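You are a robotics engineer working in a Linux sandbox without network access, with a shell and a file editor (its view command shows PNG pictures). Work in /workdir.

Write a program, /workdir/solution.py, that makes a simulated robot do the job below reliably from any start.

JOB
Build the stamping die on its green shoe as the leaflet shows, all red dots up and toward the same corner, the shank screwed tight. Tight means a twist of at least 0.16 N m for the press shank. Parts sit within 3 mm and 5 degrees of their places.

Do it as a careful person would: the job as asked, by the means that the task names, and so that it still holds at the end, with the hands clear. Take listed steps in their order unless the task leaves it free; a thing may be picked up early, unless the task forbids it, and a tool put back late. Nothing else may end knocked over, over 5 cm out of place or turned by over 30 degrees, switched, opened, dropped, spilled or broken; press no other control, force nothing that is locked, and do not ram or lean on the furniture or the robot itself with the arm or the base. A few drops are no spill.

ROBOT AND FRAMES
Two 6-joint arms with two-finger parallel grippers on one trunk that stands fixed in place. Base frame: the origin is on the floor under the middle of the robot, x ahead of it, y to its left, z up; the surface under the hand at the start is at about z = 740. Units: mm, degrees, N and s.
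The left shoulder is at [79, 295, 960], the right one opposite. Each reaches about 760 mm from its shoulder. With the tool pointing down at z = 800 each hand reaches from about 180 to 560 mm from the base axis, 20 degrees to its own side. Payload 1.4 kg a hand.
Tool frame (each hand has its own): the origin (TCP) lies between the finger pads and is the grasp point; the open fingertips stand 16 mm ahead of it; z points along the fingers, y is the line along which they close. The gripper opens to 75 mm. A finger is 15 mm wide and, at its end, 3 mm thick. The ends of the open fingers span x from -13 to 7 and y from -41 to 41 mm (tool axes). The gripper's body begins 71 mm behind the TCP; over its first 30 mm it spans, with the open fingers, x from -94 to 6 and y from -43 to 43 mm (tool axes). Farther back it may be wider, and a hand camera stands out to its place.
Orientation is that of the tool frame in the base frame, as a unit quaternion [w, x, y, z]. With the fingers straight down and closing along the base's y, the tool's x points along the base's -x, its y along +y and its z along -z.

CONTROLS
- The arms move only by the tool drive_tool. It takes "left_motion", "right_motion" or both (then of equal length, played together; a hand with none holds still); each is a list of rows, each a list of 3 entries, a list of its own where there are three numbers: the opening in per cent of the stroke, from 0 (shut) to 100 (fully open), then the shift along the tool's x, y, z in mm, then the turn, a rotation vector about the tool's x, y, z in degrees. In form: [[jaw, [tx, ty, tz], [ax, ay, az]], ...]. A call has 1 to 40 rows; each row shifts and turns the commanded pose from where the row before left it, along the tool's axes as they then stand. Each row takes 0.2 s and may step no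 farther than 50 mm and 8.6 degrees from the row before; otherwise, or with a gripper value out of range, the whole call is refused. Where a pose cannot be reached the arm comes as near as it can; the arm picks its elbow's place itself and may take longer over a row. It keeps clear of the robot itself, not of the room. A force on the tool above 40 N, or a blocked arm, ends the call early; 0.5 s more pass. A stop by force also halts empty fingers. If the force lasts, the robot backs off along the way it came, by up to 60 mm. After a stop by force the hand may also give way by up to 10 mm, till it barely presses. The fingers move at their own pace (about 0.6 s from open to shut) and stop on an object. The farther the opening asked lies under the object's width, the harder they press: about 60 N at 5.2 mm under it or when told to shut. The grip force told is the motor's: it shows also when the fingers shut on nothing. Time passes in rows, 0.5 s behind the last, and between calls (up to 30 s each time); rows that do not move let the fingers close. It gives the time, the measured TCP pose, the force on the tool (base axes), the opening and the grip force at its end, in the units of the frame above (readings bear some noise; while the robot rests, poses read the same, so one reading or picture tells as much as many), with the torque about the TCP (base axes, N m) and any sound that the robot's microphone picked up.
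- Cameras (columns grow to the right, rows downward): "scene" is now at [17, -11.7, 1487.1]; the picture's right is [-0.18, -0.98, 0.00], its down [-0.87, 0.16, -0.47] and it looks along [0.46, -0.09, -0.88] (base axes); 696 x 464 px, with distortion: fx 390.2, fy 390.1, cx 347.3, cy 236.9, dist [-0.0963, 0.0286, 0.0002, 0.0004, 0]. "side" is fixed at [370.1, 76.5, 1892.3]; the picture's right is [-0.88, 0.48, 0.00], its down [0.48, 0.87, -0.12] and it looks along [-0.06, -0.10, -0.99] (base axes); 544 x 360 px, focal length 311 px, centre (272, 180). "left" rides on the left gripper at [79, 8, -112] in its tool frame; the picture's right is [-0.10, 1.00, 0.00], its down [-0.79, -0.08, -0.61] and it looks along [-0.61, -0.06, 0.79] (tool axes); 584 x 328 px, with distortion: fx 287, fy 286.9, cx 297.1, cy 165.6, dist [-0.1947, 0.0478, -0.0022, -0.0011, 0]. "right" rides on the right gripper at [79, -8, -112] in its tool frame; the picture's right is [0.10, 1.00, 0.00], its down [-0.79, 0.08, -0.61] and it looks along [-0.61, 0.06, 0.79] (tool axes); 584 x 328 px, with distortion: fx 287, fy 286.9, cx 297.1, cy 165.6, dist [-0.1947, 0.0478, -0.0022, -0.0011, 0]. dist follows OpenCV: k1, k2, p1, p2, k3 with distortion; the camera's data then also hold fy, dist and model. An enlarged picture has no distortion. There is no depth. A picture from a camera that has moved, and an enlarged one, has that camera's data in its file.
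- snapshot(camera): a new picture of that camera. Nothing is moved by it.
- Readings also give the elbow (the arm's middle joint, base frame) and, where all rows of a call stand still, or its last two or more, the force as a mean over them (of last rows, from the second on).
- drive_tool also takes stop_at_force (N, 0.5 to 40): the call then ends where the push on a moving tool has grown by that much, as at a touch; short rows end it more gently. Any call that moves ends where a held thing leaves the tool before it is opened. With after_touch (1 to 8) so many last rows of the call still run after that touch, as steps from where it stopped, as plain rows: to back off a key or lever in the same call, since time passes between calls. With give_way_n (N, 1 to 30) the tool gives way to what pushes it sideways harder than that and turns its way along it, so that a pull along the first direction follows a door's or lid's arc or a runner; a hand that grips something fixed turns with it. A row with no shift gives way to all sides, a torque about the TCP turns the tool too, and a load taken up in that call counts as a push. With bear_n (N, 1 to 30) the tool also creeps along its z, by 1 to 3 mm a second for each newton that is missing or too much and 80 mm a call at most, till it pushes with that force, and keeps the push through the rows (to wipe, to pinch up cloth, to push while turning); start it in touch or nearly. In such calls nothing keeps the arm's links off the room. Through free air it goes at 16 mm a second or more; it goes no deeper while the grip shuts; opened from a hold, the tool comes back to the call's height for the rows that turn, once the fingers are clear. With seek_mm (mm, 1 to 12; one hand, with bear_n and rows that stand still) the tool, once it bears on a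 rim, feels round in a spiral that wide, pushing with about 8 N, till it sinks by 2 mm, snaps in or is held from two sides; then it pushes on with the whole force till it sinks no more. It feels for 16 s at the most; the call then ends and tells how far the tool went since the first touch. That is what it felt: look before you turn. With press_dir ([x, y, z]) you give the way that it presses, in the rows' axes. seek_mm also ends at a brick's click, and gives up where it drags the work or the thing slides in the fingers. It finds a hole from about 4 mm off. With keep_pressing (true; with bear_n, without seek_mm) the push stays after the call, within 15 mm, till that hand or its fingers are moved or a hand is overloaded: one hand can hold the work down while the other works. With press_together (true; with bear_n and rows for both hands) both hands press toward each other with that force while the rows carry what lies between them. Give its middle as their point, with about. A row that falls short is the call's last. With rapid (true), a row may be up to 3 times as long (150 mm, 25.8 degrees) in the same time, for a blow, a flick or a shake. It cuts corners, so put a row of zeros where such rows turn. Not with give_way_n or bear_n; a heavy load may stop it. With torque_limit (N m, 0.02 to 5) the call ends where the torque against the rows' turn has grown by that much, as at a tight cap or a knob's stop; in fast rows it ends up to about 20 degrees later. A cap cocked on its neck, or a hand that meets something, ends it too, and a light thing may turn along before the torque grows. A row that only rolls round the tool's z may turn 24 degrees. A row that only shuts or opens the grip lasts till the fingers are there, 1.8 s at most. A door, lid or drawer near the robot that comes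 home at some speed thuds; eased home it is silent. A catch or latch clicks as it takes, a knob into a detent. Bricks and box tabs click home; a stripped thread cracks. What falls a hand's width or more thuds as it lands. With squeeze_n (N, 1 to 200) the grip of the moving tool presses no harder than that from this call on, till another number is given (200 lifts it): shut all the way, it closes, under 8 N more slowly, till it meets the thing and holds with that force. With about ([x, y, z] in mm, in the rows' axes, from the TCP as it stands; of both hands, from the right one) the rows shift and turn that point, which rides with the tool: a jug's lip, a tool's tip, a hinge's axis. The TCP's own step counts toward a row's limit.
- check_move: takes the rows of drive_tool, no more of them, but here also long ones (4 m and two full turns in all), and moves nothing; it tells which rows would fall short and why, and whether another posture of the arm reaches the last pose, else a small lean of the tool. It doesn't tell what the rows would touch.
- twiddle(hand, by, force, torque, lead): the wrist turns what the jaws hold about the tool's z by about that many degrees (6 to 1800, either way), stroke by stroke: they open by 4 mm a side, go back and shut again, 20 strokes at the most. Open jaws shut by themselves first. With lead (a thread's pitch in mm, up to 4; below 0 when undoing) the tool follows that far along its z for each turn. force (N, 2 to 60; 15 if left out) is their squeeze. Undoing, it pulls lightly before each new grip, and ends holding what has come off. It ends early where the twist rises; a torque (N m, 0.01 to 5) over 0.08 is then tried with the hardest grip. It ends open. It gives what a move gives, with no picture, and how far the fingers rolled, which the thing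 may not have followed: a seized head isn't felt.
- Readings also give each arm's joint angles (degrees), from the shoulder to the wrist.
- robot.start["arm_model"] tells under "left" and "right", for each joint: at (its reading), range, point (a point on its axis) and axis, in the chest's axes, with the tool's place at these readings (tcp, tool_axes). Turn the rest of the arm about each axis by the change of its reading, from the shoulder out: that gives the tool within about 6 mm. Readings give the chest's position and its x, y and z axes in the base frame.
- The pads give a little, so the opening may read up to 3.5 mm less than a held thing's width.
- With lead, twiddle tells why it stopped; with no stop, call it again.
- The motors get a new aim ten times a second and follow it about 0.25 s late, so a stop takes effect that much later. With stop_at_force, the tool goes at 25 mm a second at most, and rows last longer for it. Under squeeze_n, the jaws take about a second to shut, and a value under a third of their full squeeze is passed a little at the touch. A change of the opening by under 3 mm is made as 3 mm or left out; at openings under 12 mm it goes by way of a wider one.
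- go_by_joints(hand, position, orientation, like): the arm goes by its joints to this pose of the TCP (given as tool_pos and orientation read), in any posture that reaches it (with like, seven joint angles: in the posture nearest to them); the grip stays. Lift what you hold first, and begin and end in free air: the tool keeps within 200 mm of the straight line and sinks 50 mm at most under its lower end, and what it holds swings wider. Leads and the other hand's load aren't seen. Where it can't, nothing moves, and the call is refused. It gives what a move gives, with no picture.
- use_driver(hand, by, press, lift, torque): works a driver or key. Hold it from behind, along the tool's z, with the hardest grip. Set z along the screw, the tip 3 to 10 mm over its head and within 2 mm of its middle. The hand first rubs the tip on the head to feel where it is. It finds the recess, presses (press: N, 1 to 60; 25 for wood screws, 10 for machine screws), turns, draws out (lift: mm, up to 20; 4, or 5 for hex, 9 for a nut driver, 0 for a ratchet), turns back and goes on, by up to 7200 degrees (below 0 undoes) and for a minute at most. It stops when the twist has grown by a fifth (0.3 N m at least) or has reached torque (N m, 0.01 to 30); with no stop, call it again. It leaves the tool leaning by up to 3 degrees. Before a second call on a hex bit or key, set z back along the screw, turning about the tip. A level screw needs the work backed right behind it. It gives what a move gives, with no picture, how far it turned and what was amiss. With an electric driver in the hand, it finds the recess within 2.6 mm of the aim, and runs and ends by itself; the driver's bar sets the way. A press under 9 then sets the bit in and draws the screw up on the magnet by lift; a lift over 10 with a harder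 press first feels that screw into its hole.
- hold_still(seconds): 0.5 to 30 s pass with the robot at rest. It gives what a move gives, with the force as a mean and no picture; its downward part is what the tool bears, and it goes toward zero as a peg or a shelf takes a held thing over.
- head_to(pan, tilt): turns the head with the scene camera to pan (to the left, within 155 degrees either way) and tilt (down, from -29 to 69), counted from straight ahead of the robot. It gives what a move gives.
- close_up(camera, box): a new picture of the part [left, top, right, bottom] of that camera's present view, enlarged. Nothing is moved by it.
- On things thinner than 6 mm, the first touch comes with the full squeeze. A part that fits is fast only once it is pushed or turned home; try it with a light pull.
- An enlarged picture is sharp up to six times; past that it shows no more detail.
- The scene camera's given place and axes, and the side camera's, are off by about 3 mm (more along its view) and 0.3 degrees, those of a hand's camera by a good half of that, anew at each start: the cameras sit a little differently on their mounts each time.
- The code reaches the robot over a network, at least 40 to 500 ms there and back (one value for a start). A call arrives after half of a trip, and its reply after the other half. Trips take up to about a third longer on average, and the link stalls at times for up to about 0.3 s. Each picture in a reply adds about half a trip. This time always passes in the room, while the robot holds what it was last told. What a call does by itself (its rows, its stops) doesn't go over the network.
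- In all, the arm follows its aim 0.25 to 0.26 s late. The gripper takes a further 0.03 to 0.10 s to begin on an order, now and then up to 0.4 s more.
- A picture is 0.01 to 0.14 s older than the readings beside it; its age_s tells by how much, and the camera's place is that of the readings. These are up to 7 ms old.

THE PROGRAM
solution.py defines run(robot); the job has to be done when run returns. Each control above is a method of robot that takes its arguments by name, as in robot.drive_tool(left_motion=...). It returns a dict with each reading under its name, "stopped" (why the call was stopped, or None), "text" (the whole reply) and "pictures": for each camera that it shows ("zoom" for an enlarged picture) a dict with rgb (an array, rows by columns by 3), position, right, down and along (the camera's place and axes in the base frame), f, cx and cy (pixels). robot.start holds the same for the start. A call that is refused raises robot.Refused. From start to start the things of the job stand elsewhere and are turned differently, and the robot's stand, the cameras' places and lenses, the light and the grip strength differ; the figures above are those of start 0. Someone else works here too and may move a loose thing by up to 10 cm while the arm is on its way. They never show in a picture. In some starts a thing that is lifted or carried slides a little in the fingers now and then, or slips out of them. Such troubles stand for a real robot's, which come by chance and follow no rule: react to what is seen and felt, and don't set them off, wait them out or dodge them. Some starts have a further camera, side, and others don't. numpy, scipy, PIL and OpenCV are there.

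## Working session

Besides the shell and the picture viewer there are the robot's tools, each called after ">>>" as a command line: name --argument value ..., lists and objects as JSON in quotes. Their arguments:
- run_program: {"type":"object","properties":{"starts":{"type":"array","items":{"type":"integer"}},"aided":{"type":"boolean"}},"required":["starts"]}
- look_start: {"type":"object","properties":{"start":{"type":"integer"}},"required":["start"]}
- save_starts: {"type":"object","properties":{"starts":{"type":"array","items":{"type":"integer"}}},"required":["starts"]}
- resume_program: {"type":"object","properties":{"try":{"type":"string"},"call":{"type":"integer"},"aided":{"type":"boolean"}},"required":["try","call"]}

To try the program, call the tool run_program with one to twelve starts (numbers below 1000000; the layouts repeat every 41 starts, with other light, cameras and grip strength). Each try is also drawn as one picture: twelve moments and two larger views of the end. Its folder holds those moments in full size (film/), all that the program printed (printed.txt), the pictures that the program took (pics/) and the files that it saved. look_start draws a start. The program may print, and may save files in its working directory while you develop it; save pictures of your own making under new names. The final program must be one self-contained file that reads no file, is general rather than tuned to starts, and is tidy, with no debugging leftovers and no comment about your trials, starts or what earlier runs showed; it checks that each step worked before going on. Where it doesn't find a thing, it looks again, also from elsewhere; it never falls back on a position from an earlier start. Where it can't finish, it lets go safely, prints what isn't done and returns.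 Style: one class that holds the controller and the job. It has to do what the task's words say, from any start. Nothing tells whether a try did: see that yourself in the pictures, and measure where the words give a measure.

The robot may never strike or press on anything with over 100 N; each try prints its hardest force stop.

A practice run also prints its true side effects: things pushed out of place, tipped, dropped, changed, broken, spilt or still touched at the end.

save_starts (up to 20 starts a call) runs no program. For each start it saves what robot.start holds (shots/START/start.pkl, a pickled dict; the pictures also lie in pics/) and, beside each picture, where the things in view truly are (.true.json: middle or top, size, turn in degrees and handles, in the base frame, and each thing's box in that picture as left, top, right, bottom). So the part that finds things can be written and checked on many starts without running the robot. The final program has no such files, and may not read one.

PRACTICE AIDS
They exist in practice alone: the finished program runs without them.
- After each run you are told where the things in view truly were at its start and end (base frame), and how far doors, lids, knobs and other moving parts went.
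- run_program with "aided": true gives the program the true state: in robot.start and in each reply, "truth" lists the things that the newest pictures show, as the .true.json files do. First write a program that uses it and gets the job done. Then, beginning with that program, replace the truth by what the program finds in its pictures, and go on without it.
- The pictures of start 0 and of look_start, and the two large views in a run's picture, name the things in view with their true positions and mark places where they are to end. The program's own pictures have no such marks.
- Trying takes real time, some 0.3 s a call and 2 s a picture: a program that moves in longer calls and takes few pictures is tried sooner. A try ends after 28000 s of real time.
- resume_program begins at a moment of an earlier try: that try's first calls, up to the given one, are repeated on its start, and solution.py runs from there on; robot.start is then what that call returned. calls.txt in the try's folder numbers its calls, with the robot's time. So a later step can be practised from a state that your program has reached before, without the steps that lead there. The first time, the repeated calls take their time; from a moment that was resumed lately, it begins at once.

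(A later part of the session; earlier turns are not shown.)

```bash
cd /workdir; sed -n 1,420p src/f_builder.py
```

```text
# ------------------------------------------------------------------------------------ job

# Kind, what it is aimed at, its seat there, and how far it goes in from the first touch.
STEPS = [
    ("insert", "shoe", (0, 0, 14), 10),
    ("guide", "shoe", (0, -29, 24), 9),
    ("guide", "shoe", (0, 29, 24), 9),
    ("pillar", "shoe", (-58, 0, 6), 18),
    ("pillar", "shoe", (58, 0, 6), 18),
    ("stripper", "shoe", (0, 0, 38), 80),
    ("spring", "shoe", (-58, 0, 46), 72),
    ("spring", "shoe", (58, 0, 46), 72),
    ("punch plate", "shoe", (0, 0, 78), 40),
    ("round punch", "punch plate", (-16, 0, -37), 49),
    ("square punch", "punch plate", (12, 0, -37), 49),
    ("top plate", "shoe", (0, 0, 90), 28),
    ("shank", "top plate", (0, 0, 11), 7),
]
IN_FINGERS = spread((0.8, 0.3, 0.8), (0.4, 1.2, 0.4))
SLIPPED = spread((3, 0.4, 3), (0.7, 5, 0.7))
IN_BLOCK = spread((1, 1, 0.1), (0.5, 0.5, 1))
# Where the hands look for what the head can't see: first along the robot's mount, then farther out.
SEARCH_POINTS = [(210, -330), (210, -100), (210, -560), (210, 180), (400, -600), (430, -350), (430, -100),
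                 (430, 200), (620, -500), (620, -250)]
GOOD_FIT = 0.55
ASIDE = 45                              # how far to the side a plate is held while the die under it is measured
PITCH = 1.5
SEATED, TIGHT = 0.15, 0.28              # the twists in N m at which the shank's run-in and its tightening end


class Setback(Exception):
    """A step didn't work out; the scene has to be looked at again."""


class DieBuilder:
    def __init__(self, robot):
        self.robot, self.reply = robot, robot.start
        self.lenses = robot.start["pictures"]
        self.arms = [Arm(name, robot.start) for name in ("right", "left")]
        self.right, self.left = self.arms
        self.things, self.missing, self.failures = [], [], []
        for kind in WAYS:
            self.missing += [Frame(np.eye(4), kind=kind) for _ in range(1 + (kind in ("guide", "pillar", "spring")))]
        named = {thing.kind: thing for thing in self.missing}
        self.shoe, self.shank, self.rest = named["shoe"], named["shank"], named["rest"]
        self.places = [Place(kind, named[host], seat, depth) for kind, host, seat, depth in STEPS]
        self.stand = Place("shank", self.rest, (0, 0, 3), 7)
        for part, x in zip(self.missing[-3:], (-75, -25, 25)):
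            part.place = Place(part.kind, named["block"], (x, 0, 6), 24)
            part.put(named["block"], part.place.T, IN_BLOCK)
        self.ground = []                     # where things have stood, so where there is table
        self.rest_home = self.rest.middle()
        self.head, self.attempt, self.unsure, self.dropped, self.straightenings = None, None, True, False, 0
        self.random = np.random.default_rng(0)
        self.mount = Frame(np.eye(4), kind="mount")
        self.take(robot.start)
        for arm in self.arms:
            arm.aim = arm.q
            arm.camera.T = inv(arm.forward(arm.q)) @ camera_pose(self.lenses[arm.name])

    # ---------------------------------------------------------------- moving

    def take(self, reply):
        self.reply = reply
        for arm in self.arms:
            arm.read(reply)
        return reply

    def drive(self, arm, rows, **options):
        """Plays rows of shift and turn.  Tells whether they ran to their end."""
        motion = [[arm.jaw / 0.75, list(row[:3]), list(row[3:] / DEG)] for row in rows]
        self.take(self.robot.drive_tool(**{arm.name + "_motion": motion}, **options))
        if self.reply["stopped"]:
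            arm.aim = arm.q
        if arm.held and arm.jaw == 0 and arm.gap < arm.width - 5:
            part, arm.held, self.dropped = arm.held, None, True
            self.lose(part)
            raise Setback(f"the {part.kind} slipped out of the fingers")
        if "out of reach" in self.reply["text"] and norm(self.lag(arm)) > 10:
            arm.aim = arm.q
            raise Setback("the arm can't get there")
        return not self.reply["stopped"]

    def set_jaw(self, arm, gap, **options):
        arm.jaw = float(gap)
        self.drive(arm, [np.zeros(6)], **options)

    def follow(self, arm, path, speed, **options):
        """Moves along a dense path of joint readings, easing in and out."""
        poses = arm.forward(path)
        turning = Rotation.from_matrix(poses[1:, :3, :3] @ poses[:-1, :3, :3].transpose(0, 2, 1)).magnitude()
        effort = np.max([np.linalg.norm(np.diff(poses[:, :3, 3], axis=0), axis=1) / (0.2 * speed),
                         turning / (min(7, speed / 8) * DEG), np.abs(np.diff(path, axis=0)).max(1) / (8 * DEG)], 0)
        progress = np.r_[0, np.cumsum(effort + 1e-6)]
        count = int(np.ceil(progress[-1] + min(3, 2 * progress[-1])))
        pace = np.minimum(np.minimum(np.arange(count), np.arange(count)[::-1]) + 1, 4)
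        marks = np.r_[0, np.cumsum(pace)] / pace.sum() * progress[-1]
        poses = arm.forward(np.transpose([np.interp(marks, progress, joint) for joint in path.T]))
        rows = [offset(np.eye(4), step) for step in inv(poses[:-1]) @ poses[1:]]
        arm.aim = path[-1]
        return all(self.drive(arm, rows[k:k + 40], **options) for k in range(0, count, 40))

    def lag(self, arm):
        """How far the tool is from where it was last sent."""
        return arm.tool.T[:3, 3] - arm.placed(arm.aim)[:3, 3]

    def slide(self, arm, goal, speed=60, pressing=False, **options):
        """Moves the tool on a straight line; while it is `pressing`, from where it was last told to be."""
        start = arm.aim if pressing else arm.q
        T = arm.placed(start)
        step = offset(T, goal)
        path, room = arm.solve(np.array([moved(T, s * step) for s in np.linspace(0, 1, 12)]))
        if room[-1] < -3:
            raise Setback("out of reach")
        return self.follow(arm, path, speed, **options)

    def clearance(self, arm, path, gaps, ignore=(), load=None):
        """For each set of joint readings, the free space round the hand, the forearm and the load.  The space under
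        a thing counts as filled."""
        balls = hand_balls(*gaps)
        if load is not None:
            points = apply(load.T, load.shape.edges[::3, :3])
            balls = np.vstack([balls, np.c_[points, np.abs(load.shape.edges[::3, 6])]])
        joints = apply(arm.stand(arm.errors), arm.joints_at(path + arm.errors[:6]))
        forearm = np.stack([joints[:, 2] + s * (joints[:, 1] - joints[:, 2]) for s in (0, 0.2, 0.4, 0.6)], 1)
        points = np.concatenate([apply(arm.placed(path), balls[:, :3]), forearm], 1)
        radii = np.r_[balls[:, 3], np.full(4, 50)]
        free = np.minimum(points[..., 2] - TABLE - radii, 40)
        reach = radii.max() + 40
        least, most = points.min((0, 1)) - reach, points.max((0, 1)) + reach
        for body in self.things:
            if body is load or body in ignore:
                continue
            low, high = body.extent()
            if (low < most)[:2].all() and (high > least).all():
                probes = np.maximum(points, (-np.inf, -np.inf, low[2]))
                near = (np.abs(probes - (low + high) / 2) - (high - low) / 2).max(-1) - radii < free
                free[near] = np.minimum(free[near], body.distance(probes[near]) - np.broadcast_to(radii, near.shape)[near])
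        return np.minimum(free.min(1), arm.off_body(path, balls))

    def lifted(self, arm, q, height):
        """The joint readings with the tool at this height at least, drawn in or out if it has to be."""
        T = arm.placed(q)
        if height <= T[2, 3]:
            return q
        inward = (arm.base - T[:3, 3]) * [1, 1, 0]
        shifts = [inward / norm(inward) * s + Z * (height - T[2, 3]) for s in (0, 15, -15, 30, -30, 60, -60, 100)]
        options, room = arm.solve(np.array([pose(shift) @ T for shift in shifts]))
        options = np.clip(options, *(arm.limits + [4 * DEG, -4 * DEG]).T)
        free = self.clearance(arm, options, (round(arm.gap),), load=arm.held)
        return options[np.argmax(np.minimum(room, 4) + 3 * np.minimum(free, 2))]

    def travel(self, arm, goal):
        """Goes to these joint readings over the things on the table."""
        gaps = (round(arm.gap), round(max(arm.gap, arm.jaw)))
        floor = min(arm.placed(q)[2, 3] for q in (arm.q, goal))
        best = (-np.inf,)
        for height in np.arange(floor if arm.held else max(floor, TABLE + 160), TABLE + 340, 25):
            corners = [arm.q, self.lifted(arm, arm.q, height), self.lifted(arm, goal, height), goal]
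            path = np.vstack([np.linspace(a, b, int(np.abs(b - a).max() / (1.5 * DEG)) + 2)
                              for a, b in zip(corners, corners[1:])])
            free = self.clearance(arm, path, gaps, load=arm.held)
            gone = np.r_[0, np.cumsum(np.linalg.norm(np.diff(arm.placed(path)[:, :3, 3], axis=0), axis=1))]
            near_ends = np.minimum(free[0] + 0.2 * gone, free[-1] + 0.2 * (gone[-1] - gone)) - 2
            wanted = np.minimum(35 if arm.held else 25, near_ends)
            best = max(best, ((free - wanted).min(), path, free), key=lambda option: option[0])
            if best[0] >= 0:
                break
        _, path, free = best
        if free[-1] < -3:
            raise Setback("there is no room for the hand")
        if not self.follow(arm, path, 170 if arm.held else 220, **(dict(stop_at_force=15) if free.min() < 1 else {})):
            raise Setback("stopped on the way")

    def park(self, arm):
        rest = np.array([85 * arm.side, -10, 25, 70, 0, 0]) * DEG
        if np.abs(arm.q - rest).max() > 4 * DEG:
            self.travel(arm, rest)

    # --------------------------------------------------------------- looking

    def close_up(self, name, rays, most):
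        """An enlarged picture of all that lies in these directions from a camera, as x and y over z."""
        lens = self.lenses[name]
        size = np.array(lens["rgb"].shape[1::-1])
        rays = np.clip(rays, -1.4, 1.4)
        square = np.minimum((rays ** 2).sum(1, keepdims=True), 2)
        k1, k2 = lens.get("dist", (0, 0))[:2]
        pixels = rays * (1 + k1 * square + k2 * square ** 2) * lens["f"] + [lens["cx"], lens["cy"]]
        low, high = np.clip(pixels.min(0), 0, size), np.clip(pixels.max(0), 0, size)
        half = size / 2 * np.clip(((high - low) / size).max(), 1 / most, 1)
        middle = np.clip((low + high) / 2, half, size - half)
        box = [int(v) for v in (*(middle - half), *(middle + half))]
        return self.robot.close_up(camera=name, box=box)["pictures"]["zoom"]

    def overview(self):
        """The head camera's view of the table, put together from enlarged pictures."""
        f, centre = 1000, np.array([1000, 620])
        canvas = np.zeros((1240, 2000, 3), np.uint8)
        for way in itertools.product((-0.62, 0, 0.62), (-0.38, 0, 0.38)):
            tile = self.close_up("scene", way + np.outer((-1, 1), (0.33, 0.21)), 6)
            scale = f / tile["f"]
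            warp = np.c_[scale * np.eye(2), centre - scale * np.array([tile["cx"], tile["cy"]])]
            cv2.warpAffine(tile["rgb"], warp, canvas.shape[1::-1], canvas, borderMode=cv2.BORDER_TRANSPARENT)
        picture = dict(rgb=canvas, f=f, cx=centre[0], cy=centre[1])
        self.head = camera_pose(tile)
        return View(picture, Frame(self.head), [self.mount, *self.things])

    def vantage(self, arm, point, height):
        """Goes to where the hand's camera has a free view of a point from this height."""
        poses = []
        for yaw, tilt in itertools.product(np.arange(0, 360, 15) * DEG, np.arange(-30, 31, 10) * DEG):
            R = rot(Z * yaw) @ rot(Y * (np.pi + tilt))
            ray = R @ (-0.42, 0, 0.91)
            poses.append(pose(point + ray * height / ray[2] - R @ LENS, R))
        poses = np.array(poses)
        cost = self.strain(arm, poses, np.full(len(poses), 75), 0, 0, None, room=20)
        cost += 20 * ((apply(poses, LENS[None])[:, 0, 0] < 190) | (poses[:, 2, 3] < TABLE + 130))
        cost += np.abs(arm.solve(poses)[0] - arm.q).max(1) / 6
        if cost.min() < 20:
            arm.jaw = 75.0
            self.travel(arm, arm.solve(poses[np.argmin(cost)])[0])
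        return cost.min() < 20

    def hand_view(self, arm, points):
        arm.fingers.shape = hand_shape(arm.gap)
        local = apply(inv(arm.camera.world()), points)
        picture = self.close_up(arm.name, local[:, :2] / np.maximum(local[:, 2:], 1), 3)
        return View(picture, arm.camera, [arm.fingers, self.mount, *self.things])

    def find_fingers(self, arm):
        """Measures where the hand's camera sits, by the outline of the open fingers."""
        view = self.hand_view(arm, apply(arm.tool.T, list(itertools.product((-40, 8), (-50, 50), (-30, 20)))))
        view.blockers, arm.fingers.shape.solids = [], []
        start = arm.camera.T
        if view.search([arm.fingers], arm.camera) < 0.5:
            arm.camera.T = start

    def measure_hold(self, view, part):
        """Fits the held part, also where it has slid or swung in the fingers.  Tells whether it is made out."""
        def weigh():
            seen = view.visible_edges([part])
            return SimpleNamespace(T=part.T, fit=view.support(seen), count=len(seen[part]))

        def better(old, new):
            gain = min(new.fit - old.fit, (new.fit * new.count - old.fit * old.count) / max(old.count, 1))
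            return new if gain > (0.15 if old.fit > GOOD_FIT else 0.07) else old

        view.refine(view.visible_edges([part]), [part], [part.seat], (4, 3, 3))
        steady = weigh()
        part.T, part.cov = part.seat, SLIPPED
        view.search([part], part)
        best = better(steady, weigh())
        if best.fit < GOOD_FIT + 0.1:
            down = -part.parent.T[2, :3] * [1, 0, 1]
            slips = itertools.product(np.arange(0, part.shape.sizes[2] / 2, 8), np.arange(-60, 61, 15) * DEG)
            view.search_among(part, [turn(Y, swing) @ pose(slide * down) @ part.seat for slide, swing in slips])
            best = better(best, weigh())
        part.T, part.cov = best.T, IN_FINGERS if best is steady else SLIPPED
        self.note("held", best.fit)
        if best.fit < GOOD_FIT:
            part.T, part.cov = part.seat, IN_FINGERS
            return steady.fit > GOOD_FIT - 0.08
        change = offset(part.seat, part.T)
        if change @ np.linalg.solve(SLIPPED, change) > 16:
            part.seat = part.T
        # The part's size in the picture tells little of its distance, so that rests on how it was gripped.
        information = view.refine(view.visible_edges([part]), [part], [part.seat], (3,))
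        ray = apply(part.T, part.shape.middle) - view.camera.T[:3, 3]
        doubt = np.r_[ray * 0.25 / part.shape.sizes[:2].max(), 0, 0, 0]
        keep = np.linalg.inv(np.eye(6) + information @ np.outer(doubt, doubt))
        pull = np.linalg.solve(part.cov, offset(part.seat, part.T))
        part.T = moved(part.T, np.linalg.solve(keep @ information + np.linalg.inv(part.cov), keep @ pull - pull))
        part.cov, change = IN_FINGERS, offset(part.seat, part.T)
        if change @ np.linalg.solve(IN_FINGERS, change) > 16:
            part.seat = part.T
        return True

    def sees_hold(self, arm):
        return self.measure_hold(self.hand_view(arm, arm.held.corners(20)), arm.held)

    def look(self, arm, subject, focus=None, guesses=()):
        """Measures a thing with all that it stands in or on, the held part and the tool in one picture.
        Returns the view if the thing is made out, near its last pose or one of the `guesses`."""
        arm.expect()
        tool, held, anchor = arm.tool, arm.held, subject.parent or subject
        carry = np.vstack([tool.jacobian(anchor.T[None, :3, 3])[0], np.eye(6)[3:]])
        own, wide = anchor.cov, anchor.cov + carry @ tool.cov @ carry.T
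        margin = 4 + 2.5 * np.sqrt(np.diag(wide)[:3].max()) + 15 * (anchor is not subject)
        points = [(focus or subject).corners(margin)] + ([held.corners(4)] if held else [])
        view = self.hand_view(arm, np.vstack(points + [apply(anchor.T @ T, subject.shape.middle) for T in guesses]))
        if held and not self.measure_hold(view, held):
            raise Setback(f"the {held.kind} can't be made out in the fingers")
        bodies = self.riders(anchor)
        free = [tool, *bodies]
        before = [frame.T for frame in free]
        prior = [frame.T if frame.seat is None else frame.seat for frame in free]
        anchor.cov = wide
        fit = view.search(bodies, anchor)
        anchor.cov = own
        self.note("fit", fit)
        if fit > 0.45 and anchor is not subject:
            fit, expected = view.search([subject], subject, 3), subject.T
            if guesses and (other := view.search_among(subject, guesses)) > fit + 0.08:
                fit, prior[free.index(subject)] = other, subject.T
            else:
                subject.T = expected
        self.note("fit", fit)
        if fit < GOOD_FIT - 0.05:
            for frame, T in zip(free, before):
                frame.T = T
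            return None
        information = view.refine(view.visible_edges(bodies), free, prior, (3, 5, 3, 3))
        posterior = np.linalg.inv(information + block_diag(*[np.linalg.inv(frame.cov) for frame in free]))
        arm.learn(posterior[:6, :6])
        k = 6 * free.index(anchor)
        anchor.cov = posterior[k:k + 6, k:k + 6] + spread((1, 1, 0.03), (0.01, 0.01, 0.5))
        return view

    # ------------------------------------------------------------- surveying

    def find(self, kind):
        return [thing for thing in self.things if thing.kind == kind]

    def riders(self, root):
        """A thing, and then all that stands in or on it."""
        return [root] + [body for body in self.things + self.missing if body.parent is root]

    def lose(self, thing):
        if thing.place:
            thing.place.taken = False
        thing.T, thing.parent, thing.seat = thing.world(), None, None
        for body in self.riders(thing):
            self.things.remove(body)
            self.missing.append(body)

    def regain(self, thing):
        for body in self.riders(thing):
            self.missing.remove(body)
            self.things.append(body)

    def seek(self, view, doubt, wanted):
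        """Looks for missing things on the table in one picture.  Returns those that it finds."""
        found = []
        for root in sorted(wanted, key=lambda thing: list(WAYS).index(thing.kind)):
            if root.parent is not None:
                continue
            bodies, fits = self.riders(root), []
            for tilt in WAYS[root.kind]:
                if not fits or fits[0][0] < 0.72:
                    fits.append((view.locate(bodies, tilt, doubt) - 0.1 * bool(fits), root.T))
            score, root.T = max(fits, key=lambda fit: fit[0])
            self.note("seek", root.kind, score, root.middle())
            if score > 0.54:
                root.cov, root.place = ON_TABLE, None
                self.regain(root)
                view.blockers += bodies
                found.append(root)
        return found

    def survey(self):
        """Sees that each thing is still where it was, and finds those that aren't."""
        for arm in self.arms:
            self.park(arm)
        view = self.overview()
        for root in [thing for thing in self.things if thing.parent is None]:
            bodies, before, root.cov = self.riders(root), root.T, 2 * ON_TABLE
            guests = [Frame(part.place.T, root, kind=part.kind) for part in self.missing
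                      if part.place and part.place.parent is root]
            if view.share_in_sight(bodies) > 0.7 and all(view.confirm(bodies + more, 4) < 0.5 for more in ([], guests)):
                root.T = before
                self.lose(root)
        view.blockers = [self.mount, *self.things]
        self.seek(view, 0, [thing for thing in self.missing if not thing.place])
        for part in [thing for thing in self.things if thing.parent and not thing.built_in]:
            if view.support(view.visible_edges([part])) < 0.35:
                self.lose(part)
        for part in [thing for thing in self.missing if thing.place and thing.place.parent in self.things]:
            self.wake(self.right)
            if self.vantage(self.right, part.place.world()[:3, 3] + Z * part.shape.sizes[2] / 2, 230):
                self.regain(part)
                self.settle(self.right, part, np.arange(3, part.place.depth + 5, 3))
        view.blockers = [self.mount, *self.things]
        self.seek(view, 0, self.missing)
        for point in SEARCH_POINTS:
            arm = self.left if point[1] > 0 else self.right
            if any(thing.kind != "leaflet" for thing in self.missing):
                self.wake(arm)
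                self.search_round(arm, np.array([*point, TABLE]))
        self.ground += [thing.corners()[:, :2] for thing in self.things if thing.kind != "leaflet"]

    def search_round(self, arm, point):
        if not self.vantage(arm, point, 320):
            return
        view = self.hand_view(arm, point + np.array([(-150, 0, 0), (150, 0, 0), (0, -150, 0), (0, 150, 0)]))
        for thing in self.seek(view, spread((2, 2, 6), (1.5, 1.5, 0)), self.missing):
            thing.cov = spread((10, 10, 0.2), (0.05, 0.05, 4))
            if not self.look(arm, thing):
                self.lose(thing)

    def wake(self, arm):
        """Makes room for an arm.  Before its first work, it learns its errors by looking at two large things."""
        for other in self.arms:
            if other is not arm:
                self.park(other)
        large = [thing for thing in self.things if thing.parent is None and 150 < thing.shape.sizes[0] < 250]
        for thing in sorted(large, key=lambda thing: norm(thing.middle() - arm.base - 300 * X)):
            if arm.looks < 2 and self.vantage(arm, thing.middle(), 280):
                self.look(arm, thing)

    # -------------------------------------------------------------- planning

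    def strain(self, arm, poses, widths, lift, margin, part, careful=True, room=0.6):
        """What it costs to have the tool at each pose and `lift` above it; infinite where it can't be."""
        cost = np.full(len(poses), np.inf)
        tilt = np.arccos(np.clip(-poses[:, 2, 2], -1, 1)) / DEG
        index = np.flatnonzero((tilt < 70) & (np.abs(poses[:, 2, 1]) < 0.4))
        if len(index):
            q, spare = arm.solve(poses[index])
```

```bash
cd /workdir; sed -n 420,760p src/f_builder.py
```

```text
            q, spare = arm.solve(poses[index])
            above, left = arm.solve(raised(poses[index], lift))
            spare = np.minimum(spare, left)
            index, q, above, spare = (column[spare > 2] for column in (index, q, above, spare))
            over_mount = np.clip((190 - apply(poses[index], LENS[None])[:, 0, 0]) / 40, 0, 1)
            cost[index] = (tilt[index] / 40) ** 2 + 3 * np.maximum(1 - spare / 14, 0) ** 2 + over_mount
            for T in self.failures:
                cost[index] += 2 * np.exp(-(((poses[index] - T) / [0.4, 0.4, 0.4, 25]) ** 2).sum((1, 2)))
            for width in set(widths[index]) if careful else ():
                same = widths[index] == width
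                gaps = (width, opening(width, margin))
                off_body = np.minimum(*(arm.off_body(path[same], hand_balls(*gaps)) for path in (q, above)))
                free = np.minimum(self.clearance(arm, q[same], gaps, [part]), np.maximum(off_body / 2, off_body - 10) - 1.5)
                cost[index[same]] += np.where(free > room, 2 * np.maximum(1 - free / 3, 0) ** 2, np.inf)
        return cost

    def grip_costs(self, arm, part, T, lift, margin, careful=True, among=None):
        """For each grip on the part at pose T: its least cost, and the part's like pose that has it."""
        holds, widths = grips(part.kind)[:2]
        alike = T @ np.array(HOLDS[part.kind][1])
        index = np.arange(len(holds)) if among is None else np.flatnonzero(among)
        poses = (alike[None] @ holds[index, None]).reshape(-1, 4, 4)
        costs = np.full((len(holds), len(alike)), np.inf)
        costs[index] = self.strain(arm, poses, np.repeat(widths[index], len(alike)), lift, margin, part,
                                   careful).reshape(-1, len(alike))
        return costs.min(1), alike[costs.argmin(1)]

    def blindness(self, arm, place, T, grip, width):
        """The cost of how little the hand's camera would see of a place, with its part at T in this grip."""
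        T = T @ pose(ASIDE * place.covered * Y)
        bodies, lens = self.riders(place.root()), self.lenses[arm.name]
        fingers = Frame(T @ grip)
        fingers.shape = hand_shape(width)
        blank = dict(lens, rgb=np.ones_like(lens["rgb"]), f=0.93 * lens["f"])
        view = View(blank, Frame(fingers.T @ arm.camera.T), [fingers, Frame(T, kind=place.kind)])
        seen = sum(map(len, view.visible_edges(bodies).values()))
        return 6 * max(0, 1 - seen / min(70, len(bodies[0].shape.edges) / 4)) ** 2

    def plan(self, arm, part, start, goal, place=None):
        """The cheapest way to bring a part from one pose to another, on the table or in a place, in one grip."""
        holds, widths, costs, unseen = grips(part.kind)
        lift = 15 + place.depth if place else 15
        picking, starts = self.grip_costs(arm, part, start, 50, 5)
        placing, goals = self.grip_costs(arm, part, goal, lift, 3, among=np.isfinite(picking))
        total = costs + picking + placing + (10 * unseen if place else 0)
        unchecked = np.full(len(total), place is not None)
        while unchecked[k := np.argmin(total)] and np.isfinite(total[k]):
            total[k] += self.blindness(arm, place, raised(goals[k], lift - 6), holds[k], widths[k])
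            unchecked[k] = False
        return SimpleNamespace(cost=total[k], arm=arm, part=part, grip=holds[k], width=widths[k],
                               start=starts[k], goal=goals[k])

    def standing_room(self, part, poses):
        """For each pose of a part, how far it would be from other things and from the rim of the known table."""
        points = apply(poses, part.shape.edges[::2, :3])
        rim = ConvexHull(np.vstack(self.ground)).equations
        free = np.minimum(25 - (points[..., :2] @ rim[:, :2].T + rim[:, 2]).max((1, 2)), 30)
        for body in self.things:
            low, high = body.extent()
            near = (free > 0) & (points.min(1) < high + 30).all(1) & (points.max(1) > low - 30).all(1)
            if body is not part and near.any():
                free[near] = np.minimum(free[near], body.distance(points[near]).min(1))
        return free

    def free_spots(self, part, count=300):
        """Poses on the table, clear of all other things, in which the part could be set down."""
        ways = [part.shape.resting(tilt) for tilt in WAYS[part.kind]]
        ways = [T for T in ways if -0.3 < T[2, 2] - part.world()[2, 2] < 1.3] or ways[:1]
        draws = self.random.uniform((220, -600, 0), (560, 200, 2 * np.pi), (3000, 3))
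        poses = np.array([pose((x, y, 0), rot(Z * yaw)) @ ways[k % len(ways)] for k, (x, y, yaw) in enumerate(draws)])
        return poses[self.standing_room(part, poses) > 15][:count]

    def plan_relay(self, part, place):
        """The cheapest move to a free spot from which the right hand can take the part on to its place."""
        costs, unseen = grips(part.kind)[2:]
        spots, goal = self.free_spots(part), place.world()

        def rough(arm, known):
            among = known <= min(np.sort(known)[min(len(known) - 1, 70)], 99)
            return np.array([(known + self.grip_costs(arm, part, T, 50, 5, False, among)[0]).min() for T in spots])

        onward = rough(self.right, costs + 10 * unseen + self.grip_costs(self.right, part, goal, place.depth + 15, 3)[0])
        stuck = 25 - 5 * spots[:, 2, 2]
        options = []
        for arm in self.arms:
            total = rough(arm, costs + self.grip_costs(arm, part, part.world(), 50, 5)[0]) + np.minimum(onward, stuck)
            total += np.linalg.norm(spots[:, :3, 3] - part.world()[:3, 3], axis=1) / 1000 + 0.5 * (arm is self.left)
            options += [(cost, arm, T) for cost, T in zip(total, spots) if np.isfinite(cost)]
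        best = None
        for k, (estimate, arm, T) in enumerate(sorted(options, key=lambda option: option[0])[:25]):
            if best and best.cost < estimate + 0.5 + 0.2 * k:
                break
            plan = self.plan(arm, part, part.world(), T)
            plan.cost += min(self.plan(self.right, part, T, goal, place).cost, 25 - 5 * T[2, 2])
            best = min(best or plan, plan, key=lambda option: option.cost)
        return best

    def plan_drag(self, part):
        """The cheapest short drag over the table to where a part can be gripped properly, if there is one."""
        T, costs = part.world(), grips(part.kind)[2]
        ways = np.repeat([rot(Z * k * 30 * DEG) @ X for k in range(12)], 3, 0) * np.tile([40, 75, 110], 12)[:, None]
        sweeps = np.array([pose(s * way) @ T for way in ways for s in np.linspace(0.2, 1, 5)])
        ways = ways[self.standing_room(part, sweeps).reshape(len(ways), -1).min(1) > 8]
        onward = [min((costs + self.grip_costs(arm, part, pose(way) @ T, 50, 5)[0]).min() for arm in self.arms)
                  + norm(way) / 100 for way in ways]
        poses, widths, awkward = rough_grips(part)
        options = []
        for arm in self.arms:
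            picking = awkward + self.strain(arm, poses, widths, 50, 0, None, room=1.5)
            index = np.argsort(picking)[:60]
            for k in np.argsort(onward)[:8]:
                total = onward[k] + picking[index] + sum(self.strain(arm, pose(s * ways[k]) @ poses[index], widths[index],
                                                                     50, 0, part) for s in (0.33, 0.67, 1)) / 3
                best = index[np.argmin(total)]
                options.append(SimpleNamespace(cost=total.min(), arm=arm, part=part, width=widths[best], start=T,
                                               way=ways[k], grip=inv(T) @ poses[best]))
        return min(options, key=lambda option: option.cost, default=None)

    # -------------------------------------------------------------- handling

    def grip_pose(self, plan, height=0):
        return raised(plan.part.world() @ plan.grip, height)

    def feel_to(self, plan, height):
        if not self.slide(plan.arm, self.grip_pose(plan, height), stop_at_force=15) or norm(self.lag(plan.arm)) > 9:
            raise Setback(f"the hand met something at the {plan.part.kind}")

    def sight(self, arm, part):
        """Looks at a part that is about to be taken, and sees that its dot is where it should be."""
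        view = self.look(arm, part)
        if not view or view.lacks_dot(part):
            self.lose(part.parent if part.parent and not self.look(arm, part.parent) else part)
            raise Setback(f"the {part.kind} isn't where it was")

    def reach_for(self, plan):
        """Brings the open fingers down round a part."""
        arm, part = plan.arm, plan.part
        alike = inv(part.world()) @ plan.start
        part.T, part.seat = part.T @ alike, None if part.seat is None else part.seat @ alike
        self.attempt = self.grip_pose(plan)
        rim = part.extent()[1][2] - apply(self.attempt, hand_balls(plan.width)[:6, :3])[:, 2].min()
        arm.expect()
        hover = self.attempt[2, 3] + rim + 15 + 2.5 * np.sqrt(arm.tool.cov[2, 2])
        arm.jaw = 75.0
        self.travel(arm, self.lifted(arm, arm.solve(self.attempt)[0], hover))
        self.sight(arm, part)
        arm.jaw = opening(plan.width, 6)
        for _ in range(3):
            self.feel_to(plan, rim + 6)
            self.sight(arm, part)
            if norm(offset(arm.tool.T, self.grip_pose(plan))[:2]) < 2:
                break
        self.feel_to(plan, 0)

    def grasp(self, plan):
        """Centres the fingers on the part between them and shuts them."""
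        arm, part = plan.arm, plan.part
        for _ in range(3):
            if not self.look(arm, part) or norm(offset(arm.tool.T, self.grip_pose(plan)) * [0.7, 0.7, 1, 30, 30, 30]) < 1.2:
                break
            self.slide(arm, self.grip_pose(plan))
        arm.width = plan.width - 1
        self.set_jaw(arm, 0)
        if abs(arm.gap - arm.width) > 3:
            raise Setback(f"the fingers missed the {part.kind}")
        miss = offset(inv(plan.grip), inv(arm.tool.T) @ part.world()) * [1, 0, 1, 0, 1, 0]
        arm.origin, arm.pickup = copy.copy(part), arm.tool.T
        if part.place:
            part.place.taken = False
        part.put(arm.tool, moved(inv(plan.grip), miss), IN_FINGERS)
        arm.held = part

    def pick(self, plan):
        self.wake(plan.arm)
        self.reach_for(plan)
        self.grasp(plan)

    def drag(self, plan):
        """Takes a part in a light grip, as it happens to lie, or hooks it by a hole, and draws it over the table."""
        arm = plan.arm
        self.wake(arm)
        self.reach_for(plan)
        self.set_jaw(arm, 0, squeeze_n=20)
        arm.width = arm.gap
        if not plan.width:
            self.lower(arm, 14)
        self.slide(arm, pose(plan.way + (2 if plan.width else -3) * Z) @ arm.tool.T, stop_at_force=25)
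        self.set_jaw(arm, plan.width, squeeze_n=200)
        self.slide(arm, raised(arm.tool.T, 35))
        self.lose(plan.part)
        self.unsure = True

    def lift(self, arm):
        """Lifts the gripped part, and puts it back at once if it doesn't come along as it should."""
        part, gripped = arm.held, arm.held.T
        self.slide(arm, raised(arm.tool.T, 40))
        if not self.sees_hold(arm) or np.abs(apply(inv(gripped) @ part.T, part.shape.edges[:, :3])
                                             - part.shape.edges[:, :3]).max() > 7:
            self.lay_back(arm)
            raise Setback(f"the {part.kind} slid in the fingers")

    def carry(self, arm, goal):
        """Takes the held part to a pose, and sees how it sits in the fingers before it comes down to it."""
        part = arm.held
        T = goal @ inv(part.T)
        self.travel(arm, self.lifted(arm, arm.solve(T)[0], T[2, 3] + part.shape.sizes[2] / 4))
        if not self.sees_hold(arm) or arm.solve(goal @ inv(part.T))[1] < 0:
            raise Setback(f"the {part.kind} has moved in the fingers")
        self.travel(arm, arm.solve(goal @ inv(part.T))[0])

    def let_go(self, arm):
        """Opens the fingers and draws them up off the part."""
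        part, arm.held = arm.held, None
        part.T, part.parent, part.seat, part.cov = part.world(), None, None, ON_TABLE
        self.set_jaw(arm, opening(arm.width, 4))
        self.slide(arm, raised(arm.tool.T, 35))

    def lower(self, arm, reach):
        """Goes down by this much at most, till what is held stands on something."""
        floor = arm.tool.T[2, 3] - reach
        for _ in range(4):
            if self.slide(arm, raised(arm.tool.T, floor - arm.tool.T[2, 3]), stop_at_force=6):
                return
            height = arm.tool.T[2, 3]
            self.slide(arm, raised(arm.tool.T, -3.5))
            if arm.tool.T[2, 3] > height - 1.7:
                return

    def set_down(self, arm, goal):
        part = arm.held
        self.carry(arm, raised(goal, 16))
        self.lower(arm, 36)
        self.let_go(arm)
        part.T, part.place = pose((*part.T[:2, 3], goal[2, 3]), goal[:3, :3]), None
        self.sight(arm, part)

    def lay_back(self, arm):
        """From over the spot where it was taken, lowers the held part by feel and lets it go."""
        part, origin = arm.held, arm.origin
        self.lower(arm, arm.tool.T[2, 3] - arm.pickup[2, 3] + 4)
        self.let_go(arm)
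        part.T, part.place = origin.T, origin.place
        if origin.parent:
            part.put(origin.parent, origin.T, IN_BLOCK)

    def put_back(self, arm):
        """Frees the hand: a part that is half in stays there, any other goes back to where it came from."""
        part, home = arm.held, arm.origin.place
        if part.place and norm(part.place.error(part)[:3]) < part.place.depth - 1:
            self.let_go(arm)
            self.lose(part)
        elif home and home.parent in self.things and self.sees_hold(arm):
            arm.origin.place = None
            home.T = nearest_like(part.kind, home.T, arm.origin.T)
            self.approach(arm, home)
            self.enter(arm, home)
            self.push_home(arm, home)
        else:
            self.travel(arm, arm.solve(raised(arm.pickup, 50))[0])
            self.lay_back(arm)

    def wiggle(self, arm, pivot, shift, tilt):
        """Circles the held part in a widening spiral, by shifting it and by tilting it about the pivot."""
        start = arm.placed(arm.aim)
        poses = []
        for k, size in enumerate(np.r_[np.linspace(0, 1, 30), 0.6, 0.3, 0]):
            way = size * np.array([np.cos(k * 0.9), np.sin(k * 0.9), 0])
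            poses.append(pose(shift * way) @ turn(way * tilt + Z * size * np.sin(k * 0.55), DEG, pivot) @ start)
        poses = arm.forward(arm.solve(np.array(poses))[0])
        self.drive(arm, [offset(np.eye(4), step) for step in inv(poses[:-1]) @ poses[1:]])

    def misfit(self, arm, place):
        """Looks at the held part and at its place, unless that is covered.  Returns the shift and the turn from
        the place to the part."""
        if not (self.sees_hold(arm) if place.covered else self.look(arm, place.parent, place) or self.look(arm, place.root())):
            raise Setback(f"the {place.kind} can't be made out over its seat")
        self.note("error", place.error(arm.held))
        return place.error(arm.held)

    def over(self, arm, place, height):
        """The pose of the tool that has the held part this high over its place."""
        return raised(place.world(), height) @ inv(arm.held.T)

    def aside(self, arm, place):
        """The shift that takes the held part off a covered place, to the side with more room."""
        shifts = np.outer((-1, 1), place.world()[:3, 1]) * ASIDE * place.covered
        q, room = arm.solve(np.array([pose(1.3 * shift) @ self.over(arm, place, place.depth + 10) for shift in shifts]))
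        return shifts[np.argmax(np.minimum(room, self.clearance(arm, q, (round(arm.gap),), load=arm.held)))]

    def sight_place(self, arm, place):
        if not self.look(arm, place.root()):
            raise Setback(f"the {place.root().kind} isn't where it was")

    def approach(self, arm, place):
        """Carries the held part over its place."""
        self.attempt = self.over(arm, place, 0)
        self.carry(arm, pose(1.3 * self.aside(arm, place)) @ raised(place.world(), place.depth + 15))
        self.sight_place(arm, place)
        arm.held.place = place

    def line_up(self, arm, place):
        """Brings the held part close over its place.  A covered place is measured on the way in from the side."""
        if place.covered:
            shift = self.aside(arm, place)
            for share in (1.3, 1):
                self.slide(arm, pose(share * shift) @ self.over(arm, place, place.depth + 10))
            self.sight_place(arm, place)
            self.slide(arm, self.over(arm, place, place.depth + 8))
        for _ in range(4):
            self.slide(arm, self.over(arm, place, place.depth + 3))
            error = self.misfit(arm, place)
            if norm(error[:2]) < 1.0 and norm(error[3:]) < 1.0 * DEG:
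                return

    def back_out(self, arm, place):
        self.slide(arm, self.over(arm, place, place.depth + 4 + 6 * place.covered), 30, pressing=True)

    def dips_in(self, arm, place, pressing):
        """Lowers the held part a little way into its place, and tells whether all of its foot has gone in."""
        self.slide(arm, self.over(arm, place, place.depth - 5), 20, pressing)
        self.misfit(arm, place)
        return place.foot_height(arm.held) < place.depth - 1.7

    def enter(self, arm, place):
        """Lines the held part up over its place and feels it in."""
        for _ in range(6):
            self.line_up(arm, place)
            if self.dips_in(arm, place, False):
                return
            self.wiggle(arm, place.world()[:3, 3], 2.2, 0)
            if self.dips_in(arm, place, True):
                return
            self.back_out(arm, place)
        raise Setback(f"the {place.kind} doesn't go in")

    def push_home(self, arm, place):
        """Takes the held part down to its seat, lets it go and sees that it stays there."""
        part, last, stalls = arm.held, np.inf, 0
        while True:
            self.slide(arm, self.over(arm, place, -3), 40, pressing=True, stop_at_force=9)
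            height = self.misfit(arm, place)[2]
```

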